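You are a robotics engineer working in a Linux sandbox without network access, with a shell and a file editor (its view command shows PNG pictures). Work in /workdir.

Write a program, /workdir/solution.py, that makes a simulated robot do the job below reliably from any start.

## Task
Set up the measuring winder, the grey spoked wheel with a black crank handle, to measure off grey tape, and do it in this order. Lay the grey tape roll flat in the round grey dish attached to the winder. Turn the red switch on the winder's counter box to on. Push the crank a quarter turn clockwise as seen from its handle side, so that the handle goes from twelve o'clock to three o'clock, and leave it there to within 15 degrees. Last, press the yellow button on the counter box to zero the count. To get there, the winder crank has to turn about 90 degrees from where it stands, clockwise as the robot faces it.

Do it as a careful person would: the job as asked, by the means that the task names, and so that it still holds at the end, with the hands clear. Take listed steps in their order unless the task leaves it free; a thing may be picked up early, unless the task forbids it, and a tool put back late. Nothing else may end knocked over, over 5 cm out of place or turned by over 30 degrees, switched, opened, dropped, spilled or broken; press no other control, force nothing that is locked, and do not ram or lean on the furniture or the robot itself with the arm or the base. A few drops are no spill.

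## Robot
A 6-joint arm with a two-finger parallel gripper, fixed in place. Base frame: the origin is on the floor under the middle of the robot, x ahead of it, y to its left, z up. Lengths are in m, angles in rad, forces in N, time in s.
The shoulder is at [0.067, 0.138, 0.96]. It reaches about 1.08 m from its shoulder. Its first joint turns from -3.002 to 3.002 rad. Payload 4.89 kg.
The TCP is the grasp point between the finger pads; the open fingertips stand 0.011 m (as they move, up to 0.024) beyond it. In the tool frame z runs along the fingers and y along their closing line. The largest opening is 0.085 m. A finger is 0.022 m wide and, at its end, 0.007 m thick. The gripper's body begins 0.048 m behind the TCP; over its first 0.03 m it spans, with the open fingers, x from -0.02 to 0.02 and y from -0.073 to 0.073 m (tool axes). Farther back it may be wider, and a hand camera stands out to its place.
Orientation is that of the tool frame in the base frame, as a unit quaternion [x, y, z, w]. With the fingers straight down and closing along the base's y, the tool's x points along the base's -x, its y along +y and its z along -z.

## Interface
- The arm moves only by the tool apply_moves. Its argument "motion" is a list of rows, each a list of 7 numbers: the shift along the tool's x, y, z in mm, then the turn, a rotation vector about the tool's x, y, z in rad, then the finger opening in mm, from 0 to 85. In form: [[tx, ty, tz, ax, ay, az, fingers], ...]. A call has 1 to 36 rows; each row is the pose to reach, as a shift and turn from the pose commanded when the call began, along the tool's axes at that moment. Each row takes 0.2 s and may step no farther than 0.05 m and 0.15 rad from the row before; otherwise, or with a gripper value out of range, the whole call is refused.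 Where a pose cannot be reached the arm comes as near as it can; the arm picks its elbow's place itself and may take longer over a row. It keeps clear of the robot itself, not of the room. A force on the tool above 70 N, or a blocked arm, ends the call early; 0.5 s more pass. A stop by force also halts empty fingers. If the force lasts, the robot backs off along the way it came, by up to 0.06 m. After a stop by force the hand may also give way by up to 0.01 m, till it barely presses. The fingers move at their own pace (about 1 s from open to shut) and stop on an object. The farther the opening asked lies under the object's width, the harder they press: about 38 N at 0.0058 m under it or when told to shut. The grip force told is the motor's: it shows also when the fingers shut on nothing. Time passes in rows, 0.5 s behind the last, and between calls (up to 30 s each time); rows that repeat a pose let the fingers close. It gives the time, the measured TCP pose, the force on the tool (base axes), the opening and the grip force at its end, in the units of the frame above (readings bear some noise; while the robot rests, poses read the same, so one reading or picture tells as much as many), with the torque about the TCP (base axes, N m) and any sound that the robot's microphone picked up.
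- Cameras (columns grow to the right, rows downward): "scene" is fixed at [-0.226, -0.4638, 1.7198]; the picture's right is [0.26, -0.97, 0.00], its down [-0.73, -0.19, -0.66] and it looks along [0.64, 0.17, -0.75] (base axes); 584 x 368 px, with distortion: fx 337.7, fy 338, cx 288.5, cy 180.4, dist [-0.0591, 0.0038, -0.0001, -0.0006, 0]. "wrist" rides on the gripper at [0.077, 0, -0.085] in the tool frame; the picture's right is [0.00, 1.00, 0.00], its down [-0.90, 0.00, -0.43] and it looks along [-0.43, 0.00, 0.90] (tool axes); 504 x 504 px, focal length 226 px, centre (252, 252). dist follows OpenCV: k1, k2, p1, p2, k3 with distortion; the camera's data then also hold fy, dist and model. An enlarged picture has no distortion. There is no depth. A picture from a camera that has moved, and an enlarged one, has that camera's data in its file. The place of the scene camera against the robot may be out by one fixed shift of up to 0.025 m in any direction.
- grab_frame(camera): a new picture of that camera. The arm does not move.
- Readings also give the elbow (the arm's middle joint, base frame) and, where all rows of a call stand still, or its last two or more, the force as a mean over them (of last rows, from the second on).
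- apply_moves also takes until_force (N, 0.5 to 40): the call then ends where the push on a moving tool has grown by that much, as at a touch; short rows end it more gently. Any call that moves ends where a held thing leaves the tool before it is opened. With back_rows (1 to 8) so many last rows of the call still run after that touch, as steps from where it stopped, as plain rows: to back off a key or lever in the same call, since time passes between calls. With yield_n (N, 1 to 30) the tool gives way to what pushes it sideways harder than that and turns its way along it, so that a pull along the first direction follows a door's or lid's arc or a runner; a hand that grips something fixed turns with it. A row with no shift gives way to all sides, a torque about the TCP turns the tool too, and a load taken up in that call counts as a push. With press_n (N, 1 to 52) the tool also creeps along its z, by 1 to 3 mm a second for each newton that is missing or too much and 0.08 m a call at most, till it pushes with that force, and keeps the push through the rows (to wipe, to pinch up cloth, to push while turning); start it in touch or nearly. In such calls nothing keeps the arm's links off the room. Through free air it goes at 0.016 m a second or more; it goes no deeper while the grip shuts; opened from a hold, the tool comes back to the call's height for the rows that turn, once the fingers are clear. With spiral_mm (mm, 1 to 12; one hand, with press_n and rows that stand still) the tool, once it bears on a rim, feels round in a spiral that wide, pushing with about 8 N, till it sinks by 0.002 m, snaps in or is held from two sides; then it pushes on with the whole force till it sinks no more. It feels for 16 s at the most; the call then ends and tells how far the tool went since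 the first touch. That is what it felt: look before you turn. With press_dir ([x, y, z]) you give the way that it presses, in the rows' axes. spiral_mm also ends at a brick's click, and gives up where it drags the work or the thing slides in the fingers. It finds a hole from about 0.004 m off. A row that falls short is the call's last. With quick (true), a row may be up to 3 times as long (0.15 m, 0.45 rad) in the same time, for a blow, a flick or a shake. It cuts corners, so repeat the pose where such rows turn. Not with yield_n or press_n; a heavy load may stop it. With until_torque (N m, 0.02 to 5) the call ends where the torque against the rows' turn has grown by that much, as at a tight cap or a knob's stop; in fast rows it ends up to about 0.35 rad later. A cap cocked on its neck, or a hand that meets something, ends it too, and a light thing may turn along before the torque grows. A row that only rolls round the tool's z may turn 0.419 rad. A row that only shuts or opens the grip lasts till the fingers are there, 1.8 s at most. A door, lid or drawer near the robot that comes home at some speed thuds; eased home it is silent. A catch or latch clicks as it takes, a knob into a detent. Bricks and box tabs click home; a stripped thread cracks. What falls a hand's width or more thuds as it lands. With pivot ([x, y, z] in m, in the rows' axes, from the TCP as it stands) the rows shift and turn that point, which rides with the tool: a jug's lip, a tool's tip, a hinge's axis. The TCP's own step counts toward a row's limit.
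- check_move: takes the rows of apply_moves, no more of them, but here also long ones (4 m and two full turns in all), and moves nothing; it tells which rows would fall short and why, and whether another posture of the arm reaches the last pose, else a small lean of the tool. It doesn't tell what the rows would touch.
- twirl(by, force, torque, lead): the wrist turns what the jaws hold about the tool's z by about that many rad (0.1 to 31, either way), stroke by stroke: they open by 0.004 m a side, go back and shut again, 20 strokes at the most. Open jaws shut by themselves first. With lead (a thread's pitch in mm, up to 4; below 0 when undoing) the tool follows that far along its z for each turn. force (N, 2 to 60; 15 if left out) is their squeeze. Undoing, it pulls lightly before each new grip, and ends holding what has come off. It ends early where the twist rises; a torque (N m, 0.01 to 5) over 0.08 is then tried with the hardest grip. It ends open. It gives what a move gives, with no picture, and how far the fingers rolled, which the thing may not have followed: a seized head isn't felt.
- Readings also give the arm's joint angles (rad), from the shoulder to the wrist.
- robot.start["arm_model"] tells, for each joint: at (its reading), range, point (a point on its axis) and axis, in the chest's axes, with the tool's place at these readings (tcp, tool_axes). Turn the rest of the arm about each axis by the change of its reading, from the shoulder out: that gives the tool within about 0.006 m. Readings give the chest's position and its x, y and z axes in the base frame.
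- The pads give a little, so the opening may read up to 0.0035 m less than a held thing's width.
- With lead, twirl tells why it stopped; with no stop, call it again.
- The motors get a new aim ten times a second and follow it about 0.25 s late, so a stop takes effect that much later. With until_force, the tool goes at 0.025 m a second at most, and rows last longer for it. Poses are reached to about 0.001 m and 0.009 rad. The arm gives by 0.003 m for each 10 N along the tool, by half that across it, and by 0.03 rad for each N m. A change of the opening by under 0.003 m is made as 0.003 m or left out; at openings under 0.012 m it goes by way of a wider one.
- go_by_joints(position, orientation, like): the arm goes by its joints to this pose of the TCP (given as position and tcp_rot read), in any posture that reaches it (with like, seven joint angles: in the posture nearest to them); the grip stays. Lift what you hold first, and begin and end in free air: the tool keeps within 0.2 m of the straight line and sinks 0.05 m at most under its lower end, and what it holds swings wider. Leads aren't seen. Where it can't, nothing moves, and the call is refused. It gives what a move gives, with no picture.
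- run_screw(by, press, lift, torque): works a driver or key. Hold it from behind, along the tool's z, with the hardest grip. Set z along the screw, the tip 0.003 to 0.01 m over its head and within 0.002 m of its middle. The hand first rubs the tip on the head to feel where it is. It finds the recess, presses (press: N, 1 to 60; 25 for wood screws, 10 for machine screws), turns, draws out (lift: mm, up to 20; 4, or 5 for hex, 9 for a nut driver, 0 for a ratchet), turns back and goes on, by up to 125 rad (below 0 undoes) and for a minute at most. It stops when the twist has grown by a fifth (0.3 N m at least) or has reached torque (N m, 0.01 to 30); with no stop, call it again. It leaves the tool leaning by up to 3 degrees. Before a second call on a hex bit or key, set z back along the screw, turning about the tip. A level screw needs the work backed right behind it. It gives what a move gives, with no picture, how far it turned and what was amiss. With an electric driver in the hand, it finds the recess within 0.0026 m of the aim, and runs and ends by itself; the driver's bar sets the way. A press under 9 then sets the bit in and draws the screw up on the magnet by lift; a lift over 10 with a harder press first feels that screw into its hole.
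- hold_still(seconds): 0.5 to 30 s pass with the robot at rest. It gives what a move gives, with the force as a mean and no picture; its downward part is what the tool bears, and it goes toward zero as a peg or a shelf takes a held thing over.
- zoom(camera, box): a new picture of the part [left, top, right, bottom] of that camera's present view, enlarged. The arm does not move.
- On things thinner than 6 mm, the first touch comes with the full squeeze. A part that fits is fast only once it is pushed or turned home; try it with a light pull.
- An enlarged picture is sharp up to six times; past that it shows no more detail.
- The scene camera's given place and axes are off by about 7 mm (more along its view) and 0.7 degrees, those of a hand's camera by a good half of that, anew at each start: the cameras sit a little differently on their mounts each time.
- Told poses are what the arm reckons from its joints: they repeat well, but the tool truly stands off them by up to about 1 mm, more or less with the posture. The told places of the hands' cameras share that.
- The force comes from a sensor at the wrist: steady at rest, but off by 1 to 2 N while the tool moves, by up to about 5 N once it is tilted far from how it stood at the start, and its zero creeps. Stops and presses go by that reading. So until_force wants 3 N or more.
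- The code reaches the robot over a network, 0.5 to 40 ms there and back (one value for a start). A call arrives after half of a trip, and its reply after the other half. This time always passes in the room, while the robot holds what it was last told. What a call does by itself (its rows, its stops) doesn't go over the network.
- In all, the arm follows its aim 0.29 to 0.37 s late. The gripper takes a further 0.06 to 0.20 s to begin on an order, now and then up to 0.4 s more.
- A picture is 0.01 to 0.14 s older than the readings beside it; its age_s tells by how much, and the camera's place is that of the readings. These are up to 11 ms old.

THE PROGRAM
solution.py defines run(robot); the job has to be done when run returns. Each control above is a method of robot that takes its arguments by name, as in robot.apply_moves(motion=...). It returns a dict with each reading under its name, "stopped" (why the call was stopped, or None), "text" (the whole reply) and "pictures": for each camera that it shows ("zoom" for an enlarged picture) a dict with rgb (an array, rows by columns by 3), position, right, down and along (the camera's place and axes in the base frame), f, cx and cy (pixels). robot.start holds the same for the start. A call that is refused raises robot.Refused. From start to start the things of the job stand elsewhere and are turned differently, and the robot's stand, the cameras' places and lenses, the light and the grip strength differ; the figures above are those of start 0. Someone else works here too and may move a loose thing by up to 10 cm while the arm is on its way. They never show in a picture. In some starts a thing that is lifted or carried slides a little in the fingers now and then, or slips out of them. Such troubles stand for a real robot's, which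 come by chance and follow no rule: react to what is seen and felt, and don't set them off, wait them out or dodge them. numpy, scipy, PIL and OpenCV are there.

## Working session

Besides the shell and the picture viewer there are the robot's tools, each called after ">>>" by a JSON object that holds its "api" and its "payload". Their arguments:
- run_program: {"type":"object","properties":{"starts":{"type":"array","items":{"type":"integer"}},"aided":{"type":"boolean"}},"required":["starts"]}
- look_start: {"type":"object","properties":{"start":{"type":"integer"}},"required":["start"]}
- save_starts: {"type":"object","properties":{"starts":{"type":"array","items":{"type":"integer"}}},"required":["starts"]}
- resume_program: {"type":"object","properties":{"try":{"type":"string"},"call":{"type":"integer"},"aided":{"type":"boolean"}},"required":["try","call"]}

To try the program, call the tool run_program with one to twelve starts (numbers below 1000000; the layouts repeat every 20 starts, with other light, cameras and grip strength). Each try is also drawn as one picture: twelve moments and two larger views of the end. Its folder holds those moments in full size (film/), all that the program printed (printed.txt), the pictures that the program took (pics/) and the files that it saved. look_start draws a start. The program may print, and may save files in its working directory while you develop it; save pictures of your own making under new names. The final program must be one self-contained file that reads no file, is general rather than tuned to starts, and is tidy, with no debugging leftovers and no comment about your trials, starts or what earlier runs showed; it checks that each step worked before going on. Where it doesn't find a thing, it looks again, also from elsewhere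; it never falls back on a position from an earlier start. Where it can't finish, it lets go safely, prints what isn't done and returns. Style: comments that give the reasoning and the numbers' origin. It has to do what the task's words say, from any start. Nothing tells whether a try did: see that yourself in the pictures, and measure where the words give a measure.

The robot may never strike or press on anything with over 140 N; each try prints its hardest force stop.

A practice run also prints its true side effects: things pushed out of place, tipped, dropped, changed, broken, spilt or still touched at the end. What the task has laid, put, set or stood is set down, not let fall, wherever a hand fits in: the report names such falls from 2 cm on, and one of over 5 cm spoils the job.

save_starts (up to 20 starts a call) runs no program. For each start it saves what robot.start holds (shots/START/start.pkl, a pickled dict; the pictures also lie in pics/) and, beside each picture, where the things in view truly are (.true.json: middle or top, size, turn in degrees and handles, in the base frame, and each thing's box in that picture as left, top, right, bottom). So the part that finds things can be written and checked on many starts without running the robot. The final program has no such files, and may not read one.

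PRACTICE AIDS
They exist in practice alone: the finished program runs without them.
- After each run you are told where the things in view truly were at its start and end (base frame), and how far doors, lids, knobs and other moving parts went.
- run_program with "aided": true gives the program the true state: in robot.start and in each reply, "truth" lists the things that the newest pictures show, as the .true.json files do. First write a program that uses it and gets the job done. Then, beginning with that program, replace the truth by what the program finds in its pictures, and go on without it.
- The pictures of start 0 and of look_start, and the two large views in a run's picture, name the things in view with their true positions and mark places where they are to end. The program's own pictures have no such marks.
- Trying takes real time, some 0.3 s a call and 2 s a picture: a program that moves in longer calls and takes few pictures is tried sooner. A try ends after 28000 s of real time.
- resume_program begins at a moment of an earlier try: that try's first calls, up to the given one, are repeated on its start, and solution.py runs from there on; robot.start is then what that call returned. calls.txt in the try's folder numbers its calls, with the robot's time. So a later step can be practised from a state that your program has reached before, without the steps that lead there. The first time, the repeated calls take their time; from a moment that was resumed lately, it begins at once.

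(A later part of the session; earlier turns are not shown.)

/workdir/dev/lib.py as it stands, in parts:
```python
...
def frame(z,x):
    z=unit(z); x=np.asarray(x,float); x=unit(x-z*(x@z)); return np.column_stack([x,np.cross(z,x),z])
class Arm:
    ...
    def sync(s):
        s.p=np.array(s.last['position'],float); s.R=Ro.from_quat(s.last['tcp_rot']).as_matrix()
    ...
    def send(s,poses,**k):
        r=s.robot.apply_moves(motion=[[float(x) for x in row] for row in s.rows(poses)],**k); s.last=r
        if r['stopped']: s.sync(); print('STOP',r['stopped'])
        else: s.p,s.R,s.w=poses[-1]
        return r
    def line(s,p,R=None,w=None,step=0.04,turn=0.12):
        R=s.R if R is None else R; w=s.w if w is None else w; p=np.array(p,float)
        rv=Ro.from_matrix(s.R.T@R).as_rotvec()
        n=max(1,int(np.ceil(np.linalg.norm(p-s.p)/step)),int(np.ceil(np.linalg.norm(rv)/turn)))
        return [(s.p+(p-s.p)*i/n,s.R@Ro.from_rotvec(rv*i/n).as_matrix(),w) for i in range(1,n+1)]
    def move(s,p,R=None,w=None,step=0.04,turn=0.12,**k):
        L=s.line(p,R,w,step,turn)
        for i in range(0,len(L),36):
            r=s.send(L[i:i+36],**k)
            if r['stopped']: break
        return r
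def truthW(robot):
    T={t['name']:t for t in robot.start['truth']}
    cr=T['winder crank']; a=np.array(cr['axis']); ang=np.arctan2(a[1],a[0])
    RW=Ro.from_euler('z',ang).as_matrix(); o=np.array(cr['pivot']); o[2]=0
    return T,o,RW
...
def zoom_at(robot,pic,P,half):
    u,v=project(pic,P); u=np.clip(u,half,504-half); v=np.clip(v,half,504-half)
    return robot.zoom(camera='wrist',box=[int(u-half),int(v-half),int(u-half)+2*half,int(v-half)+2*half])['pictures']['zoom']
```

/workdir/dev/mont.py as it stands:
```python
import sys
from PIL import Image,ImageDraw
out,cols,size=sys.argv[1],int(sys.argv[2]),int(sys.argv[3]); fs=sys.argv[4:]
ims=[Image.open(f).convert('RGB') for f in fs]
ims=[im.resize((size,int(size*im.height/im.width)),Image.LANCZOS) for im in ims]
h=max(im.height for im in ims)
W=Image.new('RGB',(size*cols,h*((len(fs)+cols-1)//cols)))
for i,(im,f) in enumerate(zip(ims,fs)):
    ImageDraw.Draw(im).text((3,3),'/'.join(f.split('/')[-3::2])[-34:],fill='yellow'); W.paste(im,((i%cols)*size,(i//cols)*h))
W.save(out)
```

View /workdir/dev/a.png

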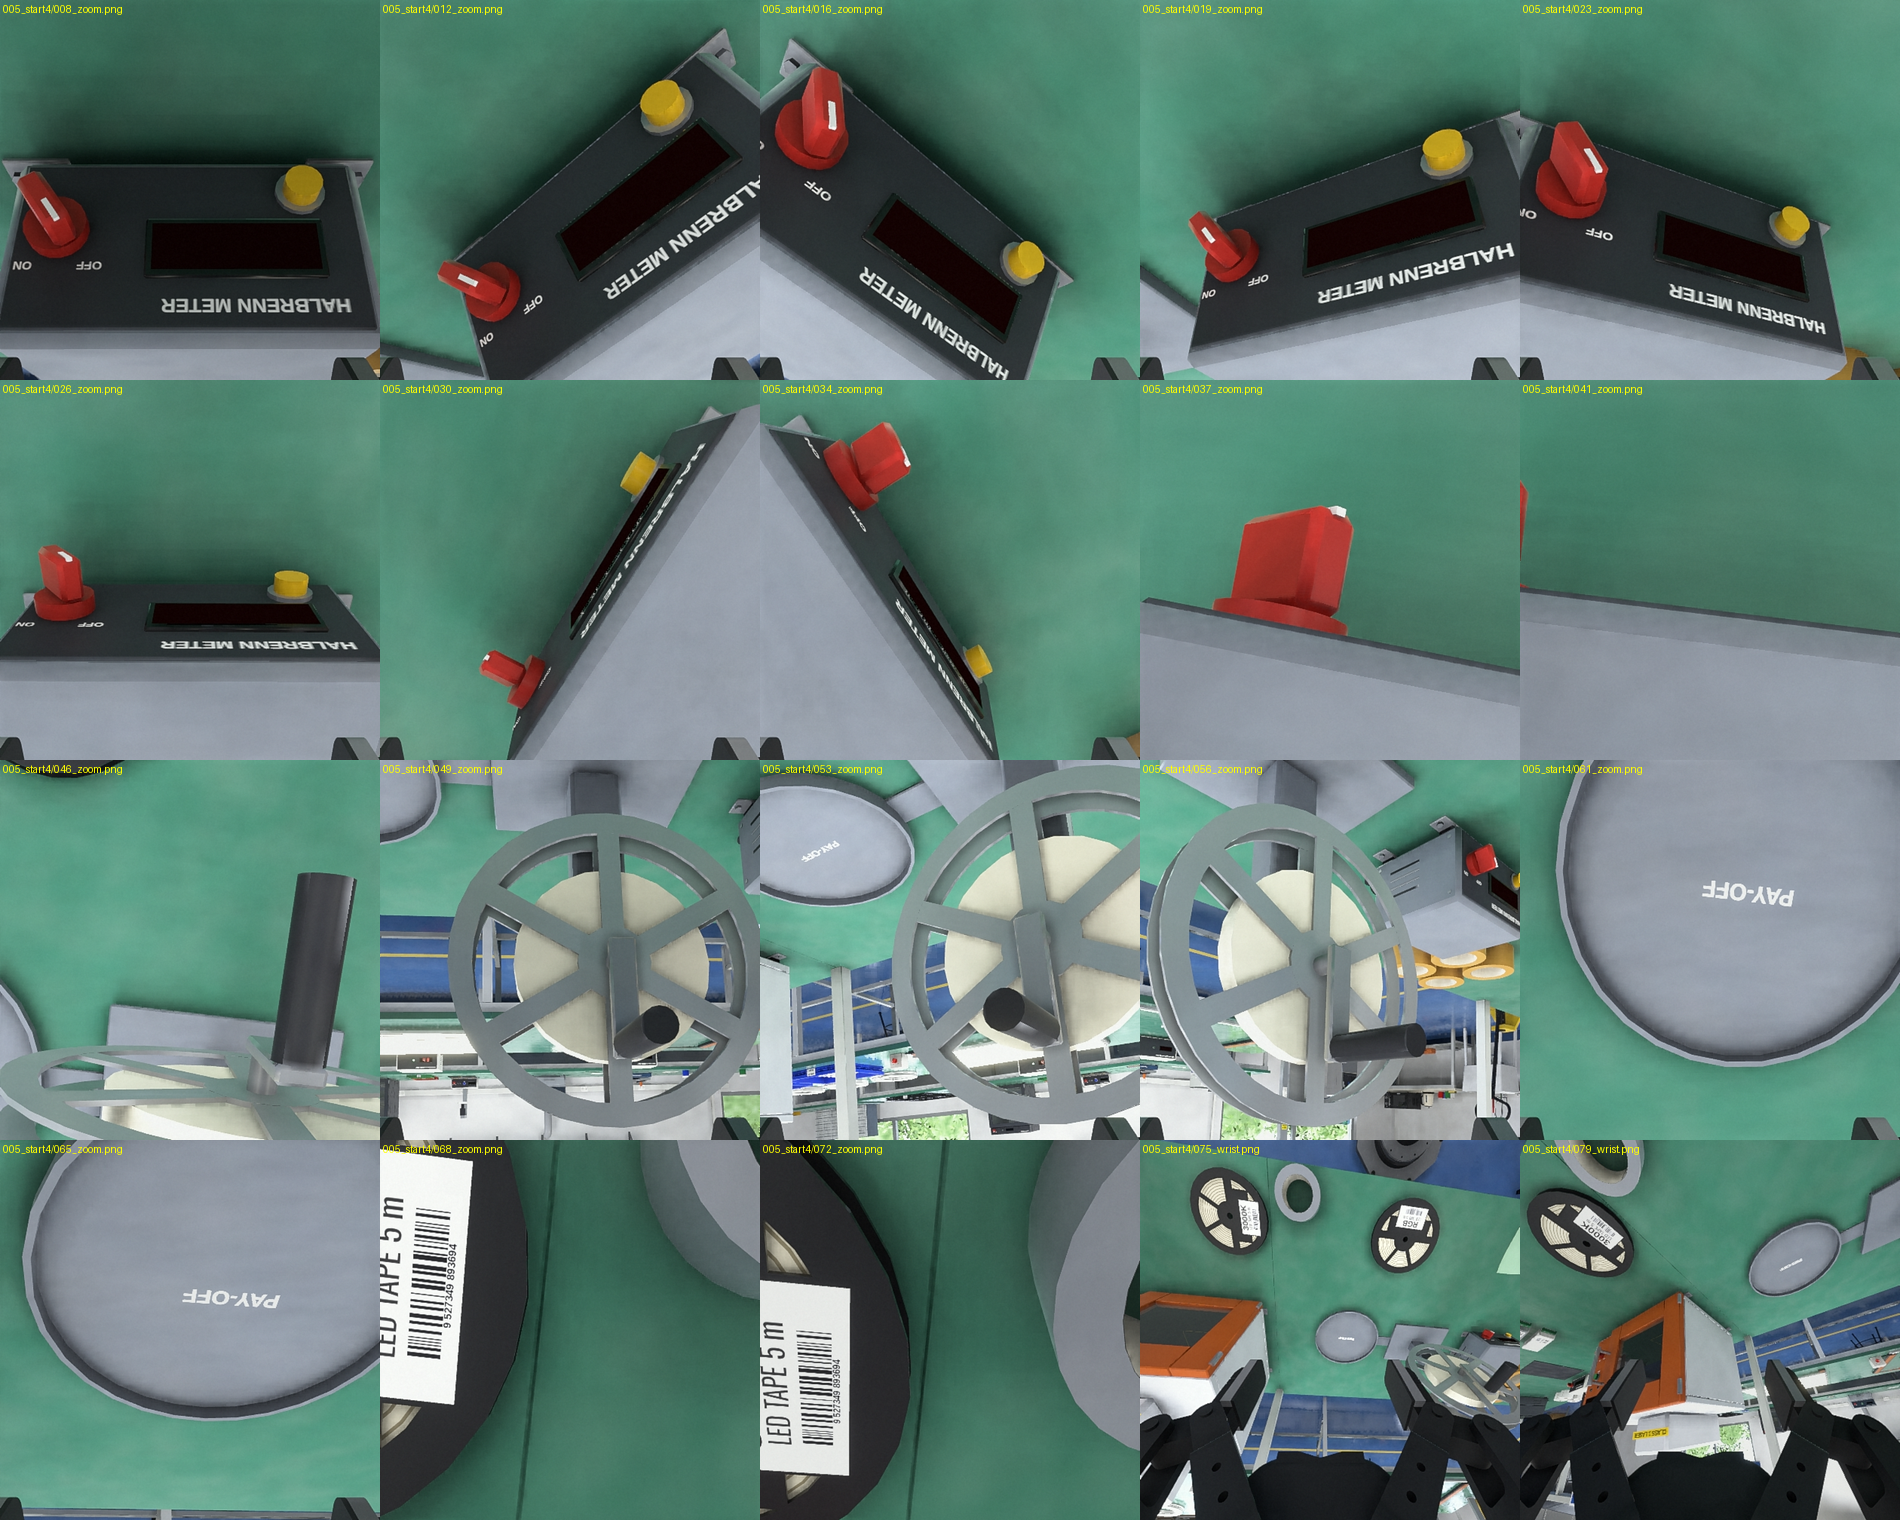

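```bash
cd /workdir; cat > dev/off.py <<'EOF'
import json,glob,numpy as np,cv2
from PIL import Image
from scipy.spatial.transform import Rotation as Ro
from scipy.optimize import least_squares
np.set_printoptions(precision=4,suppress=True,linewidth=200)
def load(f):
    f=f.rsplit('.',1)[0] if f.endswith(('.png','.json')) else f
    d=json.load(open(f+'.json')); d={k:(np.array(v) if isinstance(v,list) else v) for k,v in d.items()}
    d['rgb']=np.array(Image.open(f+'.png').convert('RGB')); d['name']=f; return d
EOF
cat > dev/ba.py <<'EOF'
from off import *
fs=sorted(glob.glob('runs/005_start4/pics/*_zoom.png'))
P=[load(f) for f in fs]
def blobs(p):
    c=p['rgb'].astype(float); r,g,b=c.transpose(2,0,1)
    red=((r>1.8*g)&(r>1.8*b)&(r>60)).astype('uint8'); yel=((r>2*b)&(g>1.6*b)&(r>g)&(g>0.68*r)&(r>90)).astype('uint8')
    def big(m):
        n,l,s,ce=cv2.connectedComponentsWithStats(m); i=1+np.argmax(s[1:,4]); return (l==i).astype('uint8'),ce[i]
    R,_=big(red); Y,cy=big(yel)
    h=np.zeros_like(R); cv2.fillConvexPoly(h,cv2.convexHull(cv2.findNonZero(R)),1)
    wh=(h>0)&(b>0.6*r)&(b>110); M,cm=big(wh.astype('uint8'))
    return cm,cy
def cam(p,x):
    R=np.column_stack([p['right'],p['down'],p['along']]); return p['position']+R@x[:3],R@Ro.from_rotvec(x[3:6]).as_matrix()
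def proj(p,x,Q):
    c,R=cam(p,x); d=(np.asarray(Q)-c)@R; return d[...,:2]/d[...,2:]*p['f']+[p['cx'],p['cy']]
O=np.array([0.75,0.02,0])
if __name__=='__main__':
  for off in (0,0.5):
    obs=[np.array(blobs(p))+off for p in P[:6]]
    def res(x): return np.concatenate([(proj(p,x,x[6:].reshape(2,3)+O)-o).ravel()/0.5 for p,o in zip(P,obs)]+[x[:3]/0.005,x[3:6]/0.008])
    s=least_squares(res,np.r_[np.zeros(6),-0.047,0.21,0.855,-0.027,0.31,0.83]); print(s.x, s.cost); print(np.sqrt(np.diag(np.linalg.inv(s.jac.T@s.jac)))); print((s.fun[:24]*0.5).round(2))
  np.save('dev/x5.npy',s.x)
EOF
python3 dev/ba.py; cat runs/005_start4/pics/008_zoom.json;  cat runs/005_start4/pics/037_zoom.json
```

```text
[ 0.0033  0.001   0.0009  0.007   0.0007 -0.0005 -0.0477  0.2096  0.857  -0.027   0.309   0.8302] 3.0783706087948683
[0.0005 0.0009 0.0023 0.003  0.0031 0.0067 0.0003 0.0006 0.0005 0.0004 0.0007 0.0004]
[-0.11 -0.   -0.25 -0.05  0.39  0.41  0.25  0.04 -0.14  0.01 -0.23  0.22 -0.24  0.19  0.    0.16  0.1  -0.29  0.28  0.03 -0.09 -0.5   0.04 -0.29]
[ 0.0033  0.001   0.0009  0.0079 -0.     -0.0005 -0.0477  0.2096  0.857  -0.027   0.309   0.8302] 3.210572823381325
[0.0005 0.0009 0.0023 0.003  0.0031 0.0067 0.0003 0.0006 0.0005 0.0004 0.0007 0.0004]
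[-0.12  0.01 -0.26 -0.06  0.4   0.4   0.26  0.04 -0.15  0.01 -0.21  0.23 -0.23  0.2  -0.01  0.15  0.09 -0.29  0.28  0.03 -0.09 -0.5   0.04 -0.29]
{"position": [0.5711, 0.2768, 0.9465], "right": [0.0007, 1.0, 0.0012], "down": [0.4154, -0.0013, 0.9097], "along": [0.9097, -0.0002, -0.4154], "f": 569.6, "cx": 252.0, "cy": 375.5, "age_s": 0.045}{"position": [0.7513, 0.2276, 1.0433], "right": [-0.1845, 0.9819, 0.0425], "down": [0.9828, 0.1838, 0.0183], "along": [0.01, 0.0452, -0.9989], "f": 1356.2, "cx": 252.0, "cy": 546.0, "age_s": 0.022}
```

```bash
cd /workdir/dev; cat > rect.py <<'EOF'
import os; os.chdir('/workdir')
from ba import *
x=np.load('dev/x5.npy'); x[4]=0.0007
by={os.path.basename(p['name'])[:3]:p for p in P}
for n in ('075','079'): by[n]=load(f'runs/005_start4/pics/{n}_wrist')
def rect(p,c,u,v,half,grid,n=460,lab=''):
    t=(np.arange(n)-n/2)*2*half/n
    Q=O+np.array(c)+t[None,:,None]*np.array(u)+t[:,None,None]*np.array(v)
    uv=proj(p,x,Q).astype('float32'); im=cv2.remap(p['rgb'],uv[...,0]-.5,uv[...,1]-.5,cv2.INTER_CUBIC)
    im=(255*(im/255.)**0.7).astype('uint8'); o=im.copy()
    for g in np.arange(-20,21)*grid:
        k=int(round(n/2+g*n/2/half)); col=(255,255,0) if g==0 else (0,255,255)
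        cv2.line(o,(k,0),(k,n),col,1); cv2.line(o,(0,k),(n,k),col,1)
    im=cv2.addWeighted(im,.65,o,.35,0); cv2.putText(im,f'{lab} {c} g{grid}',(2,12),0,0.42,(255,255,255)); return im
if __name__=='__main__':
  s,c=np.sin(np.radians(35)),np.cos(np.radians(35))
  L=[rect(by['008'],(-0.047,0.2045,0.85),(0,-c,s),(0,-s,-c),0.025,0.005,lab='blade'),
   rect(by['016'],(-0.047,0.2045,0.85),(0,-c,s),(0,-s,-c),0.025,0.005,lab='blade'),
   rect(by['037'],(-0.03,0.2045,0.85),(0,-1,0),(-1,0,0),0.025,0.005,lab='top'),
   rect(by['008'],(-0.031,0.309,0.83),(0,-1,0),(0,0,-1),0.025,0.005,lab='button'),
   rect(by['046'],(-0.07,0,1.09),(0,-1,0),(-1,0,0),0.07,0.01,lab='handle'),
   rect(by['049'],(-0.02,0,1.02),(0,-1,0),(0,0,-1),0.15,0.02,lab='wheel'),
   rect(by['061'],(0.06,-0.265,0.818),(0,-1,0),(-1,0,0),0.12,0.02,lab='dish'),
   rect(by['075'],(0.412-.75,-0.445,0.848),(0,-1,0),(-1,0,0),0.07,0.01,lab='roll')]
  Image.fromarray(np.vstack([np.hstack(L[:4]),np.hstack(L[4:])])).save('dev/a.png')
EOF
python3 rect.py
```

```text
(no output)
```

View /workdir/dev/a.png

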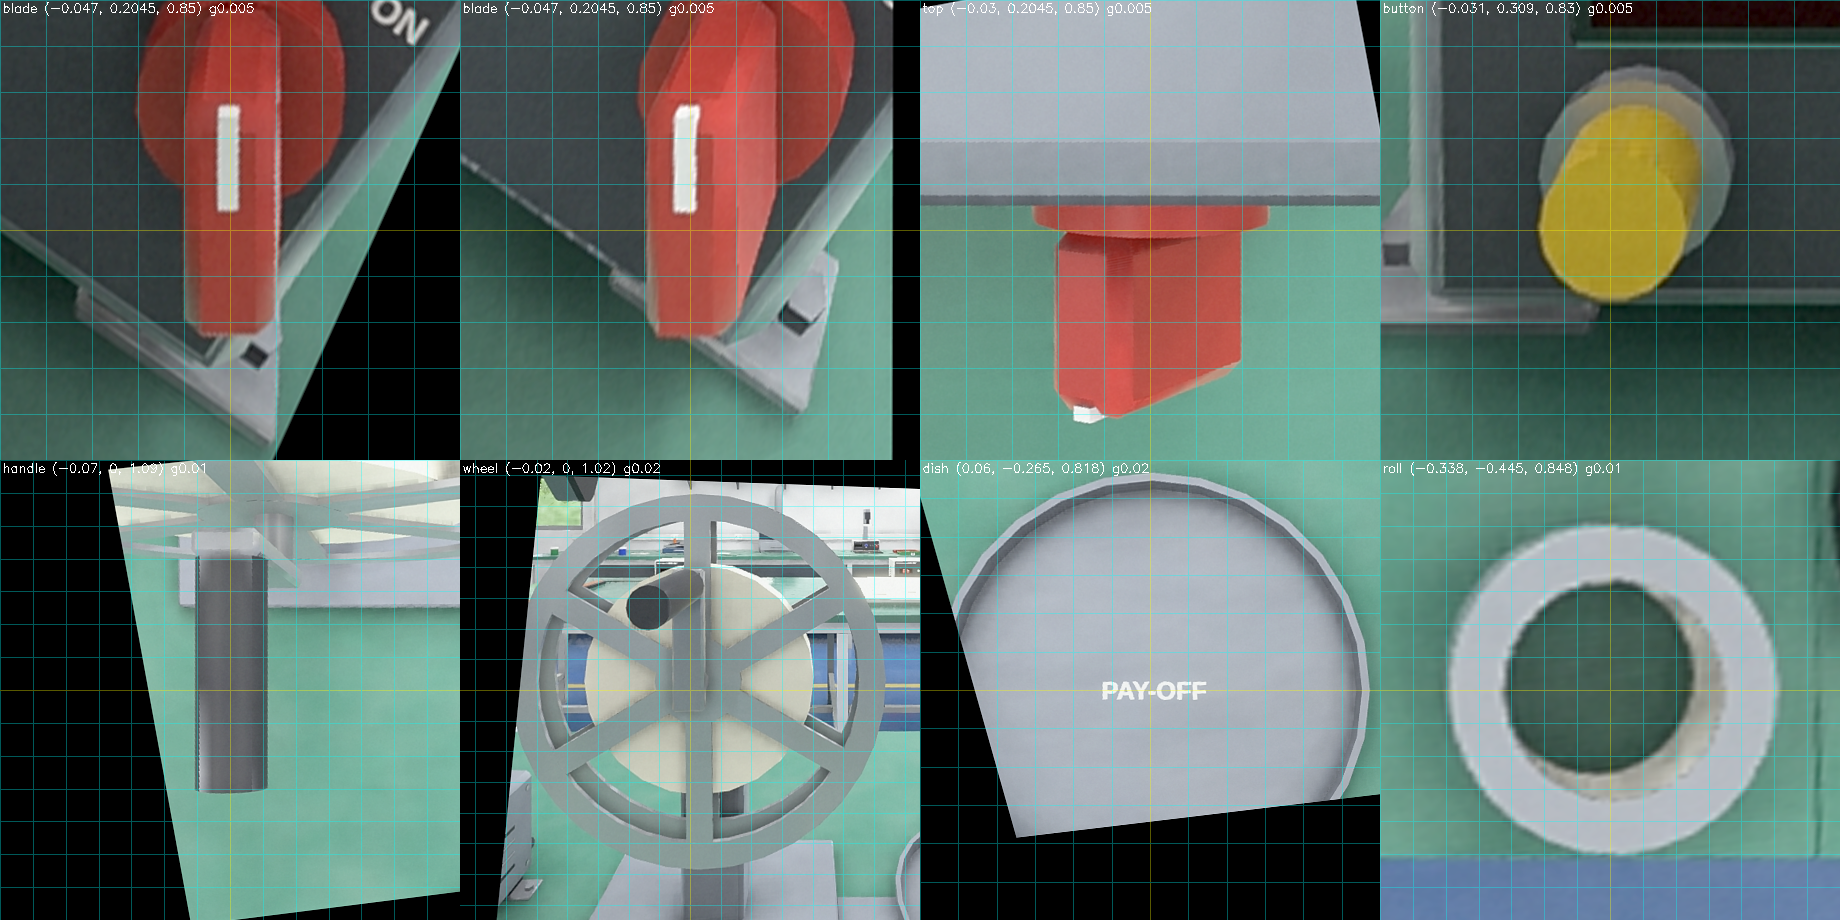

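```bash
cd /workdir; python3 - <<'EOF'
s=open('dev/lib.py').read()
s=s.replace("""        if r['stopped']: s.sync(); print('STOP',r['stopped'])
        else: s.p,s.R,s.w=poses[-1]
""","""        s.w=poses[-1][2]
        if r['stopped']: s.sync(); print('STOP',r['stopped'])
        else: s.p,s.R,s.w=poses[-1]
        extra={k:v for k,v in r.items() if k not in ('stopped', 'text', 't', 'position', 'tcp_rot', 'force', 'moment', 'width', 'grip_force', 'joint angles', 'elbow', "joints allow a turn about the tool's z of", 'chest position', 'chest axes', 'truth', 'pictures')}
        if extra: print('EXTRA',extra)
""")
open('dev/lib.py','w').write(s)
EOF
cat > dev/explore1.py <<'EOF'
def run(robot):
    A=Arm(robot)
    T,o,RW=truthW(robot)
    W=lambda *p:o+RW@np.array(p)
    X=RW[:,0];Y=RW[:,1];Z=RW[:,2]
    def rep(r,l=''): 
        Rm=Ro.from_quat(r['tcp_rot']).as_matrix()
        print(l,'p',(1000*RW.T@(r['position']-o)).round(1),'err',(1000*RW.T@(r['position']-A.p)).round(1),np.degrees(RW.T@Ro.from_matrix(Rm@A.R.T).as_rotvec()).round(1),'F',(RW.T@r['force']).round(1),'M',(RW.T@r['moment']).round(2),r['width'],r['grip_force'])
    def tool(pitch,yaw=0,roll=0): 
        return RW@Ro.from_euler('ZYZ',[yaw,90+pitch,roll],degrees=True).as_matrix()
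    def grab():
        robot.hold_still(seconds=0.5); return robot.grab_frame(camera='wrist')['pictures']['wrist']
    def go(p,R=None,w=None):
        A.move(p,R,w); r=robot.hold_still(seconds=0.5); A.last=r; A.sync(); r=A.move(p,R,w); return r
    def grip(w): return A.send([(A.p,A.R,w)]*1)
    c=np.array(T['tape roll']['centre']); cw=RW.T@(c-o)
    R=frame(-Z,Y if cw[1]<-0.265 else -Y)
    g=c-0.0415*X
    rep(go([g[0],g[1],1.2],R),'above')
    rep(go([g[0],g[1],0.95],R),'hover'); grab()
    rep(go([g[0],g[1],0.885],R,50),'hover2'); grab()
    rep(A.move([g[0],g[1],0.842],until_force=8),'down')
    rep(grip(0),'shut'); rep(robot.hold_still(seconds=0.5)); grab()
    rep(A.move([g[0],g[1],0.882],step=0.01),'lift'); rep(robot.hold_still(seconds=0.5)); grab()
    d=W(0.06-0.0415,-0.265,0.882)
    rep(A.move(d,step=0.02),'carry'); grab()
    rep(A.move(d-0.045*Z,step=0.002,until_force=5),'set')
    rep(grip(50),'open')
    rep(A.move(d+0.07*Z),'up'); rep(grip(85)); grab()
    rep(go(W(-0.05,-0.265,1.0),tool(90))); grab()
    rep(go(W(-0.25,-0.265,1.1),tool(90)))
    rep(go(W(-0.25,0.24,1.1),tool(70)))
    def sw(ang,back=0):
        Rx=Ro.from_rotvec(X*np.radians(ang)).as_matrix(); R=Rx@tool(50)
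        corner=W(-0.032,0.205,0.85)
        return corner-R@np.array([-0.011,0,0.024+back]),R
    rep(go(*sw(-35,0.05),30),'pre'); grab()
    rep(A.move(*sw(-35),step=0.005,until_force=6),'in'); grab()
    rep(grip(0),'shut')
    for a in range(-30,45,5):
        r=A.send([(*sw(a-2.5),0),(*sw(a),0)]); rep(r,f'sw{a}')
        if abs(r['moment']@X)>1.2: break
    rep(A.send([(*sw(35),0)]))
    rep(grip(30),'open')
    rep(A.move(*sw(35,0.05),step=0.01),'out')
    rep(go(W(-0.09,0.257,0.94),tool(55),85)); p=grab(); zoom_at(robot,p,W(-0.03,0.255,0.84),84)
    rep(go(W(-0.2,0.2,1.15),tool(40)))
    rep(go(W(-0.15,0,1.195),tool(25))); p=grab()
    def cr(ang,x):
        Rx=Ro.from_rotvec(X*np.radians(ang)).as_matrix()
        return W(x,0,1.02)+Rx@(0.07*Z),Rx@tool(0)
    rep(go(*cr(0,-0.15),34),'pre'); print(A.last['joint angles']); grab()
    rep(A.move(*cr(0,-0.085),step=0.005,until_force=6),'in')
    for a in range(15,105,15):
        if a==90: a=95
        rep(A.send([(*cr(a-k,-0.085),34) for k in (12,9,6,3,0)]),f'cr{a}')
    rep(A.send([(*cr(90,-0.085),34)]));print(A.last['joint angles'])
    rep(grip(50))
    rep(A.move(*cr(90,-0.15),step=0.01),'out'); print(A.last['joint angles']);grab()
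    rep(go(W(-0.15,-0.07,1.125),tool(25),85)); p=grab()
    rep(go(W(-0.2,0.2,1.1),tool(50)))
    rep(go(W(-0.09,0.257,0.94),tool(55),85)); p=grab(); zoom_at(robot,p,W(-0.03,0.255,0.84),84)
    R=tool(50); b=lambda x:W(x,0.31,0.83)-R@np.array([-0.011,0,0.024])
    rep(go(b(-0.05),R,0)); grab()
    rep(A.move(b(-0.034),step=0.004))
    for k in range(1,16):
        r=A.move(b(-0.034+0.001*k)); rep(r,f'b{k}')
        if np.linalg.norm(r['force'])>45: break
    rep(A.move(b(-0.06),step=0.01))
    rep(go(W(-0.09,0.257,0.94),tool(55),85)); p=grab(); zoom_at(robot,p,W(-0.03,0.255,0.84),84)
    rep(go(W(-0.25,0.2,1.2),tool(80)))
EOF
cat dev/lib.py dev/explore1.py > solution.py
```

```text
(no output)
```

>>> {"api": "run_program", "payload": {"starts": [14], "aided": true}}

```text
start 14: the program ran to its end; ended at 168 s after 145 calls; force stops 0; side effects: none; picture: runs/006_start14/film.png
truly, at the start (base frame, m): tape roll middle [0.263, -0.434, 0.824], turned 47.0 degrees; pay-off dish top [0.435, -0.64, 0.805], turned -135.0 degrees; measuring winder power switch middle [0.701, -0.242, 0.85], turned to 0.0 degrees (shut 0.0, open 70.0); winder crank middle [0.584, -0.414, 1.024], turned to 0.0 degrees (shut 0.0, open 360.0); zero button middle [0.781, -0.173, 0.83], slid to -0.0 (shut 0.0, open 0.004)
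truly, at the end (base frame, m): tape roll middle [0.274, -0.507, 0.824], turned 47.0 degrees; pay-off dish top [0.435, -0.64, 0.805], turned -135.0 degrees; measuring winder power switch middle [0.701, -0.242, 0.85], turned to 69.7 degrees (shut 0.0, open 70.0); winder crank middle [0.581, -0.417, 1.02], turned to 85.0 degrees (shut 0.0, open 360.0); zero button middle [0.781, -0.173, 0.83], slid to -0.0 (shut 0.0, open 0.004); wiping cloth middle [0.531, -0.039, 0.801], its own corners [[0.527, 0.066, 0.801], [0.433, -0.061, 0.801], [0.533, -0.141, 0.801], [0.627, -0.014, 0.801]], 100% lying open
truly, parts that move: measuring winder power switch turns from 0 (shut) to 70 (open) degrees: 0 at the start, 0 to 70 on the way, 69.7 at the end; winder crank turns from 0 (shut) to 360 (open) degrees: 0 at the start, 0 to 85 on the way, 85 at the end; zero button slides from 0 (shut) to 4 (open) mm: -0 at the start, -0 to 4 on the way, -0 at the end
.4] M [ 0.23 -0.27  0.3 ] 0.0853 0.1
 p [-199.4  200.  1100.3] err [ 0.6 -0.   0.3] [0.1 0.3 0.4] F [-1.  -1.4 -0.8] M [ 0.21 -0.2   0.17] 0.0853 0.0
 p [-90.2 256.3 940.1] err [-0.2 -0.7  0.1] [ 0.3 -0.   0.5] F [-0.8 -1.  -0.9] M [ 0.16 -0.18  0.11] 0.0853 0.1
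 p [-73.5 310.1 841. ] err [ 0.4  0.1 -0.3] [0.2 0.1 0.3] F [-1.  -1.4 -0.6] M [ 0.23 -0.18  0.17] 0.0 28.6
 p [-57.9 310.2 840.7] err [-0.1  0.2 -0.6] [0.1 0.2 0.1] F [-1.6 -1.  -1.1] M [ 0.16 -0.28  0.13] 0.0 28.7
b1 p [-57.  310.6 840.7] err [-0.1  0.6 -0.6] [0.2 0.1 0.3] F [-1.5 -1.2 -1.1] M [ 0.18 -0.27  0.15] 0.0 28.8
b2 p [-55.9 309.8 840.6] err [-0.1 -0.2 -0.7] [0.2 0.1 0.3] F [-1.6 -0.9 -0.7] M [ 0.16 -0.24  0.12] 0.0 28.5
b3 p [-54.7 309.9 840.8] err [ 0.1 -0.1 -0.5] [0.2 0.1 0.3] F [-1.6 -1.5 -0.7] M [ 0.21 -0.25  0.16] 0.0 28.3
b4 p [-54.2 310.2 840.6] err [-0.4  0.2 -0.7] [0.2 0.1 0.3] F [-2.5 -1.3 -0.5] M [ 0.18 -0.24  0.14] 0.0 26.8
b5 p [-52.8 310.  840.7] err [ 0.1 -0.  -0.6] [0.1 0.2 0.1] F [-3.3 -2.  -0.9] M [ 0.18 -0.25  0.14] 0.0 26.9
b6 p [-52.2 310.  840.7] err [-0.3 -0.  -0.6] [0.1 0.2 0.1] F [-3.6 -2.2 -0.5] M [ 0.18 -0.21  0.14] 0.0 27.3
EXTRA {'heard': 'click'}
b7 p [-51.5 310.1 840.9] err [-0.6  0.1 -0.4] [0.1 0.2 0.1] F [-4.  -2.4 -0.8] M [ 0.2  -0.21  0.15] 0.0 27.3
b8 p [-50.6 310.3 840.9] err [-0.7  0.3 -0.4] [0.2 0.4 0.2] F [-5.7 -2.5 -0.5] M [ 0.19 -0.16  0.14] 0.0 27.0
b9 p [-50.4 310.3 840.9] err [-1.6  0.3 -0.4] [0.2 0.3 0.2] F [-8.2 -3.4 -0.7] M [ 0.2  -0.16  0.12] 0.0 26.8
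b10 p [-50.3 310.3 840.9] err [-2.5  0.3 -0.4] [0.1 0.4 0.3] F [-11.2  -1.9  -0.7] M [ 0.2  -0.13  0.15] 0.0 26.6
b11 p [-50.3 310.3 841. ] err [-3.4  0.3 -0.3] [0.2 0.5 0.3] F [-13.9  -2.8  -0.6] M [ 0.23 -0.08  0.15] 0.0 26.6
b12 p [-50.3 310.3 841. ] err [-4.4  0.3 -0.3] [0.2 0.5 0.3] F [-14.2  -2.6  -0.7] M [ 0.21 -0.11  0.14] 0.0 27.3
b13 p [-50.1 310.3 841. ] err [-5.3  0.3 -0.3] [0.2 0.6 0.2] F [-16.9  -3.3  -0.4] M [ 0.2  -0.08  0.11] 0.0 26.9
b14 p [-50.1 310.3 841.1] err [-6.3  0.3 -0.2] [0.1 0.7 0.2] F [-19.7  -4.2   0. ] M [ 0.21 -0.04  0.09] 0.0 26.6
b15 p [-50.  310.3 841.1] err [-7.1  0.3 -0.2] [0.1 0.8 0.2] F [-22.6  -5.   -0.8] M [0.23 0.01 0.1 ] 0.0 27.1
 p [-83.6 310.4 841.8] err [0.3 0.4 0.5] [0.2 0.1 0.3] F [-0.8 -1.3 -0.5] M [ 0.23 -0.13  0.15] 0.0 28.1
 p [-89.6 257.2 940.4] err [0.4 0.2 0.4] [0.1 0.1 0. ] F [-1.1 -0.8 -0.7] M [ 0.13 -0.18  0.09] 0.0853 0.1
 p [-250.3  199.8 1199.9] err [-0.3 -0.2 -0.1] [0.2 0.  0. ] F [-0.1 -0.4 -0.2] M [ 0.08 -0.02  0.02] 0.0853 0.0
```

```bash
cd /workdir; head -48 runs/006_start14/printed.txt | cut -c1-170; python3 dev/mont.py dev/a.png 6 320 $(ls runs/006_start14/pics/*.png | tail -n +3)
```

```text
above p [-248.5 -241.3 1200.1] err [ 0.1 -0.2  0.1] [ 0.1 -0.1  0. ] F [-0.6  0.4  0.2] M [-0.05 -0.06 -0.01] 0.0853 0.0
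hover p [-248.7 -240.8  950. ] err [-0.   0.4  0. ] [-0.1  0.   0. ] F [0.2 0.4 0.1] M [-0.05  0.04  0.01] 0.0853 0.0
hover2 p [-248.6 -241.1  884.7] err [ 0.1 -0.  -0.3] [0.4 0.1 0. ] F [-0.6  0.4 -0.1] M [-0.06 -0.08  0.  ] 0.0504 0.0
down p [-249.6 -241.1  841.4] err [-0.9 -0.  -0.6] [0.4 0.2 0. ] F [-0.2  0.5  0. ] M [-0.08 -0.02  0.01] 0.0504 0.0
EXTRA {'mean force': [0.23, 0.37, -0.05]}
shut p [-249.2 -241.   841.5] err [-0.5  0.1 -0.5] [0.4 0.2 0. ] F [-0.   0.4  0.2] M [-0.06  0.02  0.01] 0.0 26.3
 p [-249.2 -241.   841.5] err [-0.5  0.1 -0.5] [0.4 0.2 0. ] F [-0.1  0.2  0.1] M [-0.04  0.01  0.01] 0.0 26.1
lift p [-249.2 -241.   882. ] err [-0.5  0.1  0. ] [0.4 0.2 0. ] F [-0.4  0.1 -0.3] M [-0.01 -0.06 -0.01] 0.0 26.8
 p [-249.2 -241.   881.8] err [-0.5  0.1 -0.2] [0.4 0.2 0. ] F [-0.2  0.2 -0.4] M [-0.04 -0.03 -0.01] 0.0 26.3
carry p [  18.5 -265.2  881.3] err [-0.  -0.2 -0.7] [0.4 0.2 0. ] F [-0.3 -0.1 -0.5] M [ 0.01 -0.04  0.  ] 0.0 26.2
set p [  18.6 -265.4  836.6] err [ 0.1 -0.4 -0.4] [0.4 0.2 0. ] F [-0.1 -0.3  0.4] M [0.04 0.   0.01] 0.0 26.6
EXTRA {'mean force': [-0.43, 0.04, 0.39]}
open p [  18.6 -265.4  836.6] err [ 0.1 -0.4 -0.4] [0.4 0.2 0. ] F [-0.4 -0.4  0.4] M [ 0.06 -0.04  0.01] 0.05 0.0
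up p [  18.5 -265.4  951.9] err [-0.  -0.4 -0.1] [0.4 0.1 0. ] F [-0.5 -0.1 -0.1] M [ 0.01 -0.05 -0.01] 0.05 0.1
EXTRA {'mean force': [-0.38, 0.3, -0.32]}
 p [  18.6 -265.5  951.1] err [ 0.1 -0.5 -0.9] [0.4 0.1 0. ] F [-0.4 -0.3 -0.3] M [ 0.04 -0.06 -0.01] 0.0853 0.0
 p [ -50.1 -265.2 1000.3] err [-0.1 -0.2  0.3] [ 0.   0.3 -0.3] F [0.1 0.  0.1] M [0.02 0.04 0.  ] 0.0853 0.2
 p [-249.7 -265.1 1099.9] err [ 0.3 -0.1 -0.1] [ 0.1 -0.2 -0.3] F [-0.1  0.1  0.1] M [-0.    0.01  0.  ] 0.0853 0.0
 p [-249.7  240.3 1100.1] err [0.3 0.3 0.1] [-0.  -0.1 -0.2] F [-0.4 -0.9 -0.4] M [ 0.16 -0.08  0.07] 0.0853 0.2
pre p [-87.6 233.4 891.3] err [ 0.4 -0.   0.7] [-0.1 -0.3 -0.3] F [-1.  -1.8 -2.1] M [ 0.09 -0.29  0.3 ] 0.0304 0.1
in p [-55.9 211.6 859.7] err [-0.1  0.1  0.4] [-0.1 -0.3 -0.3] F [-0.8 -1.1 -1.9] M [ 0.03 -0.25  0.22] 0.0304 0.1
EXTRA {'mean force': [-0.99, -0.06, -1.91]}
shut p [-56.  212.  859.4] err [-0.1  0.5  0.1] [-0.  -0.2 -0.1] F [-0.4 -0.5 -1.9] M [ 0.11 -0.03  0.11] 0.01 37.0
sw-30 p [-56.  211.1 860. ] err [-0.1  0.5  0.2] [-0.3 -0.1  0.1] F [-1.9 -1.1 -2.2] M [ 0.   -0.31  0.39] 0.01 37.2
sw-25 p [-56.3 210.4 860.7] err [-0.4  0.7  0.4] [-0.3 -0.   0.1] F [-1.8 -0.8 -2.7] M [ 0.06 -0.08  0.08] 0.01 37.1
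sw-20 p [-55.9 209.5 860.8] err [-0.1  0.6  0.2] [-0.2  0.1  0.2] F [-2.1 -0.4 -1.9] M [0.17 0.07 0.2 ] 0.01 36.8
sw-15 p [-55.9 208.4 861.3] err [-0.1  0.5  0.4] [-0.1 -0.1  0.1] F [-2.8  0.7 -2.1] M [0.09 0.23 0.03] 0.01 36.5
sw-10 p [-55.9 207.4 861.3] err [-0.1  0.4  0.2] [0.1 0.1 0.1] F [-1.8  1.5 -4.7] M [ 0.21 -0.49  0.33] 0.01 36.8
sw-5 p [-55.7 206.5 861.4] err [0.1 0.5 0.1] [-0.   0.   0.3] F [-2.1  1.5 -8.4] M [ 0.21 -0.06  0.17] 0.01 36.9
sw0 p [-56.  205.3 861.5] err [-0.1  0.3  0.2] [-0.2 -0.1  0.3] F [-2.4  2.1 -7.2] M [ 0.21 -0.57  0.18] 0.01 37.1
sw5 p [-56.2 204.4 861.6] err [-0.4  0.4  0.3] [-0.3 -0.1  0.1] F [-3.5  2.3 -7.1] M [ 0.15 -0.04 -0.03] 0.01 36.7
sw10 p [-56.  203.5 861.4] err [-0.1  0.5  0.3] [0.  0.  0.1] F [-4.   2.1 -8.5] M [ 0.18 -0.36  0.07] 0.01 36.8
sw15 p [-55.6 202.6 861.5] err [0.2 0.5 0.6] [ 0.1  0.  -0. ] F [-2.5  2.3 -7.6] M [0.2  0.21 0.24] 0.01 36.9
sw20 p [-55.8 201.7 860.9] err [0.1 0.6 0.3] [ 0.   0.1 -0. ] F [-4.5  3.1 -8.1] M [ 0.19 -0.13 -0.05] 0.01 36.9
sw25 p [-55.9 200.5 860.5] err [-0.   0.3  0.2] [-0.  0.  0.] F [-3.3  2.3 -8. ] M [ 0.18 -0.07 -0.1 ] 0.01 36.7
sw30 p [-55.8 199.6 860.1] err [0.1 0.3 0.3] [-0.1  0.1  0. ] F [-3.7  2.2 -8.4] M [0.17 0.44 0.22] 0.01 36.9
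EXTRA {'heard': 'click'}
sw35 p [-55.8 198.6 859.5] err [0.1 0.1 0.2] [-0.2  0.1  0. ] F [-3.8  0.7 -7.4] M [ 0.08 -0.01 -0.13] 0.01 36.7
sw40 p [-55.7 198.  859.1] err [0.1 0.3 0.4] [-2.1 -0.   0.5] F [-3.7  3.  -7. ] M [-1.03  0.12  0.18] 0.0108 36.7
 p [-55.8 198.6 859.5] err [0.1 0.1 0.2] [-0.1 -0.4  0.2] F [-4.1 -0.6 -7.1] M [ 0.16 -0.12  0.16] 0.01 36.2
EXTRA {'mean force': [-2.15, 0.45, 0.19]}
open p [-56.  198.6 858.7] err [-0.1  0.  -0.6] [-0.1 -0.4  0.1] F [-1.8 -1.1  0.4] M [ 0.16 -0.13 -0.03] 0.0296 0.0
out p [-87.8 176.6 891.6] err [0.2 0.1 1. ] [-0.1 -0.4  0.1] F [-1.6 -1.1  0.2] M [ 0.16 -0.13 -0.04] 0.0296 0.0
 p [-90.7 256.4 940. ] err [-0.7 -0.6  0. ] [ 0.1 -0.2  0.1] F [-1.1 -1.  -0.9] M [ 0.17 -0.21  0.11] 0.0853 0.1
 p [-200.1  200.  1149.6] err [-0.1 -0.  -0.4] [ 0.   0.  -0.1] F [-1.3 -1.5 -1.4] M [ 0.21 -0.3   0.18] 0.0853 0.1
 p [-149.4    0.4 1195.6] err [0.6 0.4 0.6] [ 0.1 -0.   0. ] F [-1.6 -1.9 -1.1] M [ 0.22 -0.25  0.29] 0.0853 0.0
pre p [-149.6    0.3 1089.5] err [ 0.4  0.3 -0.5] [-0.1 -0.3 -0.3] F [-1.8 -2.8 -1.6] M [ 0.13 -0.26  0.45] 0.0335 0.1
[-1.002, 0.314, 0.0, 2.538, 4.43, 1.358, 0.002]
```

View /workdir/dev/a.png

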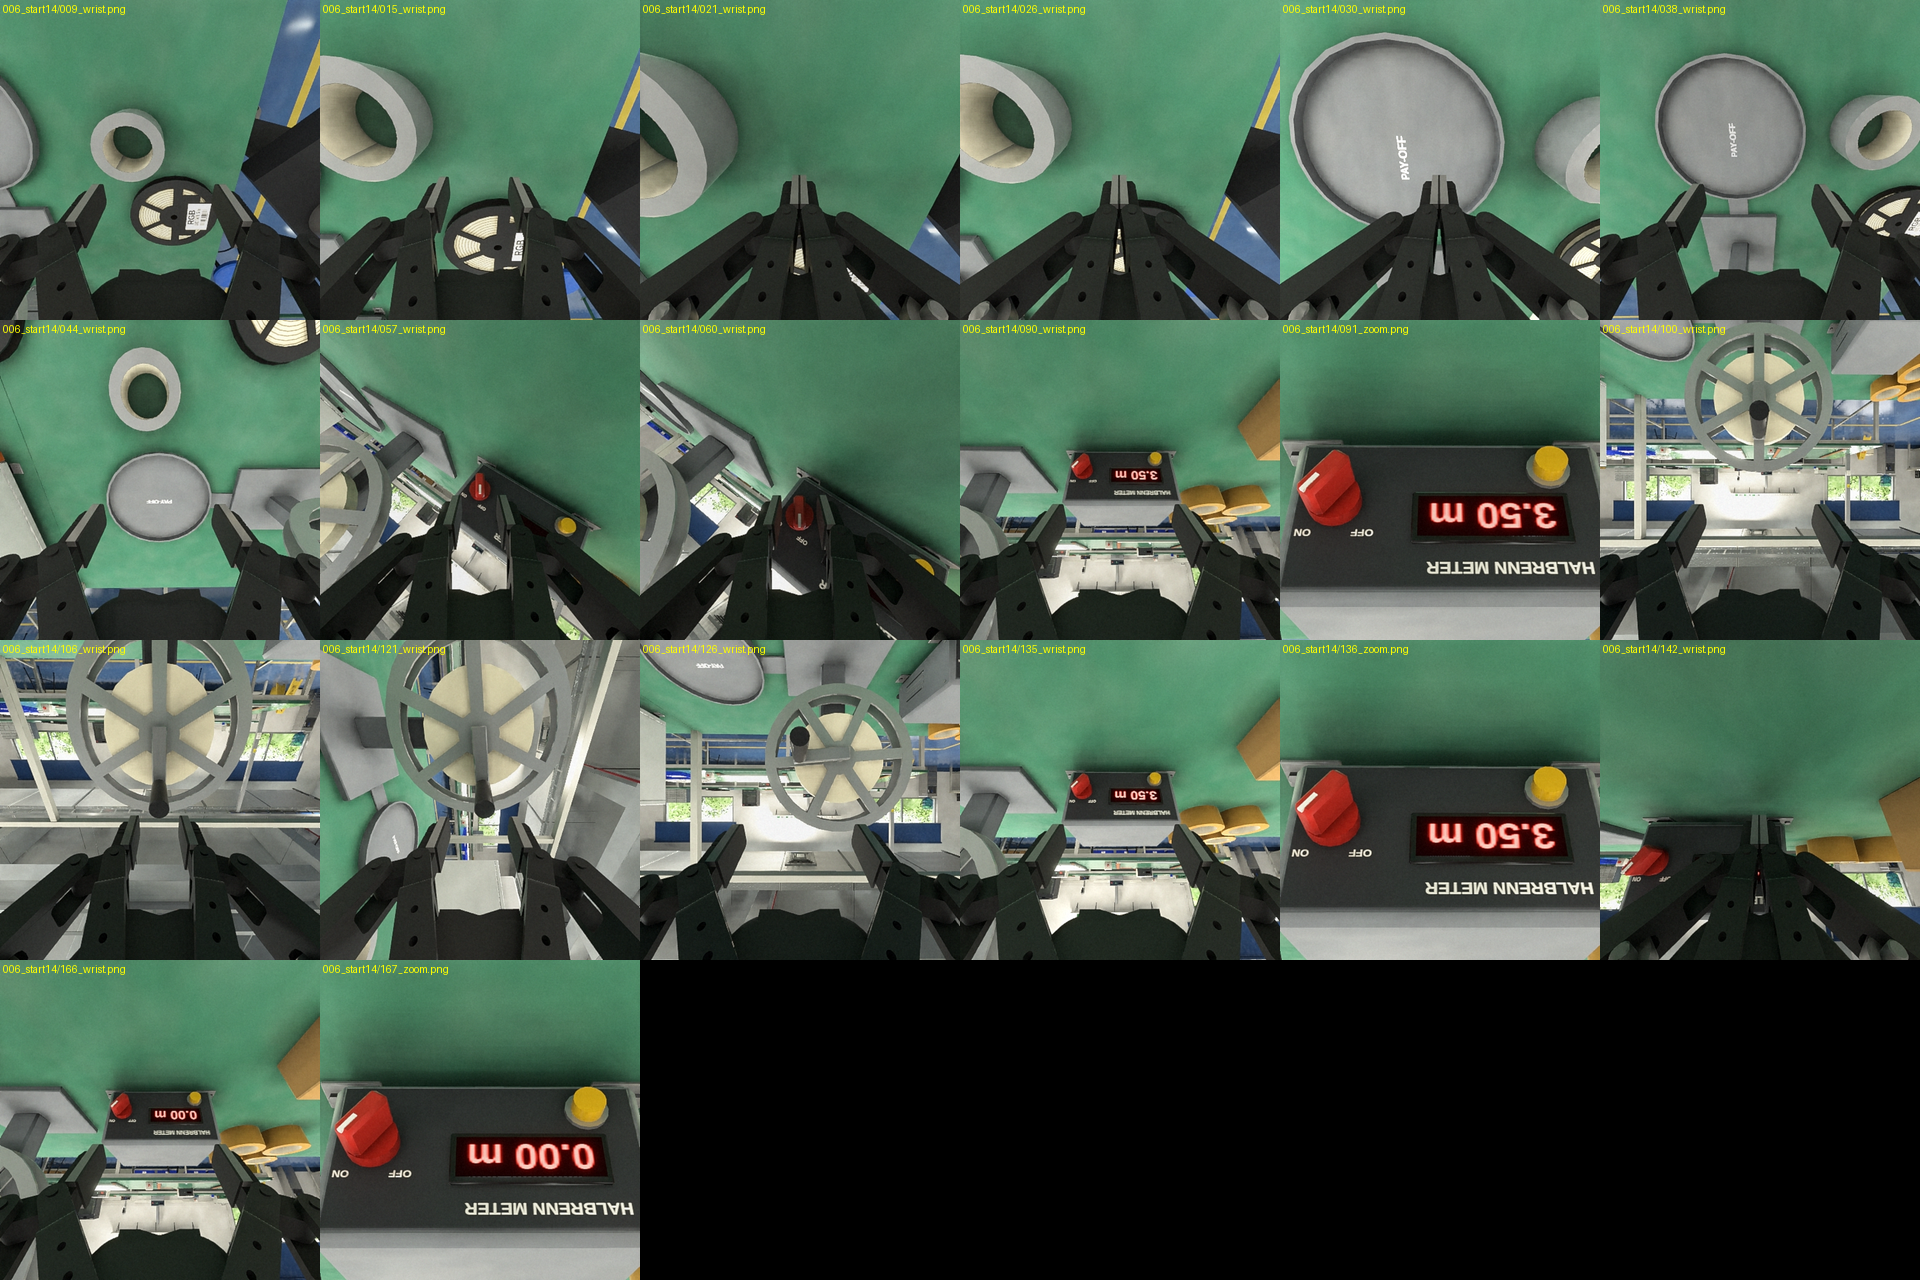

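```bash
cd /workdir; sed -n 49,64p runs/006_start14/printed.txt | cut -c1-170
```

```text
in p [ -85.1    0.3 1090.3] err [-0.1  0.3  0.3] [ 0.  -0.3 -0.2] F [-2.4 -2.5 -1.6] M [ 0.11 -0.25  0.4 ] 0.0335 0.0
cr15 p [ -84.7  -13.4 1087.7] err [0.3 4.7 0.1] [-0.1 -0.2  0.6] F [-0.4 12.2 -0.8] M [ 0.09 -0.29  0.45] 0.0356 7.4
cr30 p [ -84.9  -29.6 1082.2] err [0.1 5.4 1.6] [-0.1 -0.4  0.5] F [ 1.8 10.8  4.1] M [ 0.12 -0.28  0.61] 0.0356 7.2
cr45 p [ -84.6  -45.  1072.1] err [0.4 4.5 2.6] [-0.5 -0.6  0.5] F [ 0.4 10.   6.1] M [ 0.1  -0.2   0.42] 0.0356 6.4
cr60 p [ -84.8  -56.9 1058.9] err [0.2 3.7 3.9] [-0.4 -0.6  0.4] F [1.2 7.8 8.2] M [ 0.08 -0.41  0.54] 0.0356 6.7
cr75 p [ -84.7  -65.3 1042.9] err [0.3 2.3 4.8] [-0.4 -0.6  0.2] F [ 1.3  3.8 11.7] M [ 0.11 -0.33  0.5 ] 0.0356 6.9
cr95 p [ -84.9  -69.2 1018.9] err [0.1 0.5 5. ] [-0.1 -0.8  0.3] F [-0.3  0.1 12.2] M [ 0.08 -0.38  0.44] 0.0356 6.4
 p [ -85.1  -70.2 1020.4] err [-0.1 -0.2  0.4] [-0.2 -0.1  0.1] F [-1.8 -3.1 -1.8] M [ 0.13 -0.28  0.48] 0.0335 0.0
[-1.18, 0.613, 0.0, 2.381, 4.566, 1.176, 1.569]
EXTRA {'mean force': [-3.43, -0.85, -1.84]}
 p [ -85.1  -70.1 1020.4] err [-0.1 -0.1  0.4] [-0.2 -0.1  0.1] F [-1.8 -3.  -1.9] M [ 0.13 -0.29  0.46] 0.0496 0.1
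out p [-149.5  -69.4 1020.4] err [0.5 0.6 0.4] [-0.2 -0.1  0.1] F [-1.9 -3.2 -1.8] M [ 0.13 -0.29  0.49] 0.0496 0.0
[-1.283, 0.595, 0.0, 2.567, 4.735, 1.073, 1.569]
 p [-149.9  -69.9 1125.4] err [0.1 0.1 0.4] [-0.2 -0.1  0.1] F [-1.3 -2.2 -1.4] M [ 0.23 -0.27  0.3 ] 0.0853 0.1
 p [-199.4  200.  1100.3] err [ 0.6 -0.   0.3] [0.1 0.3 0.4] F [-1.  -1.4 -0.8] M [ 0.21 -0.2   0.17] 0.0853 0.0
 p [-90.2 256.3 940.1] err [-0.2 -0.7  0.1] [ 0.3 -0.   0.5] F [-0.8 -1.  -0.9] M [ 0.16 -0.18  0.11] 0.0853 0.1
```

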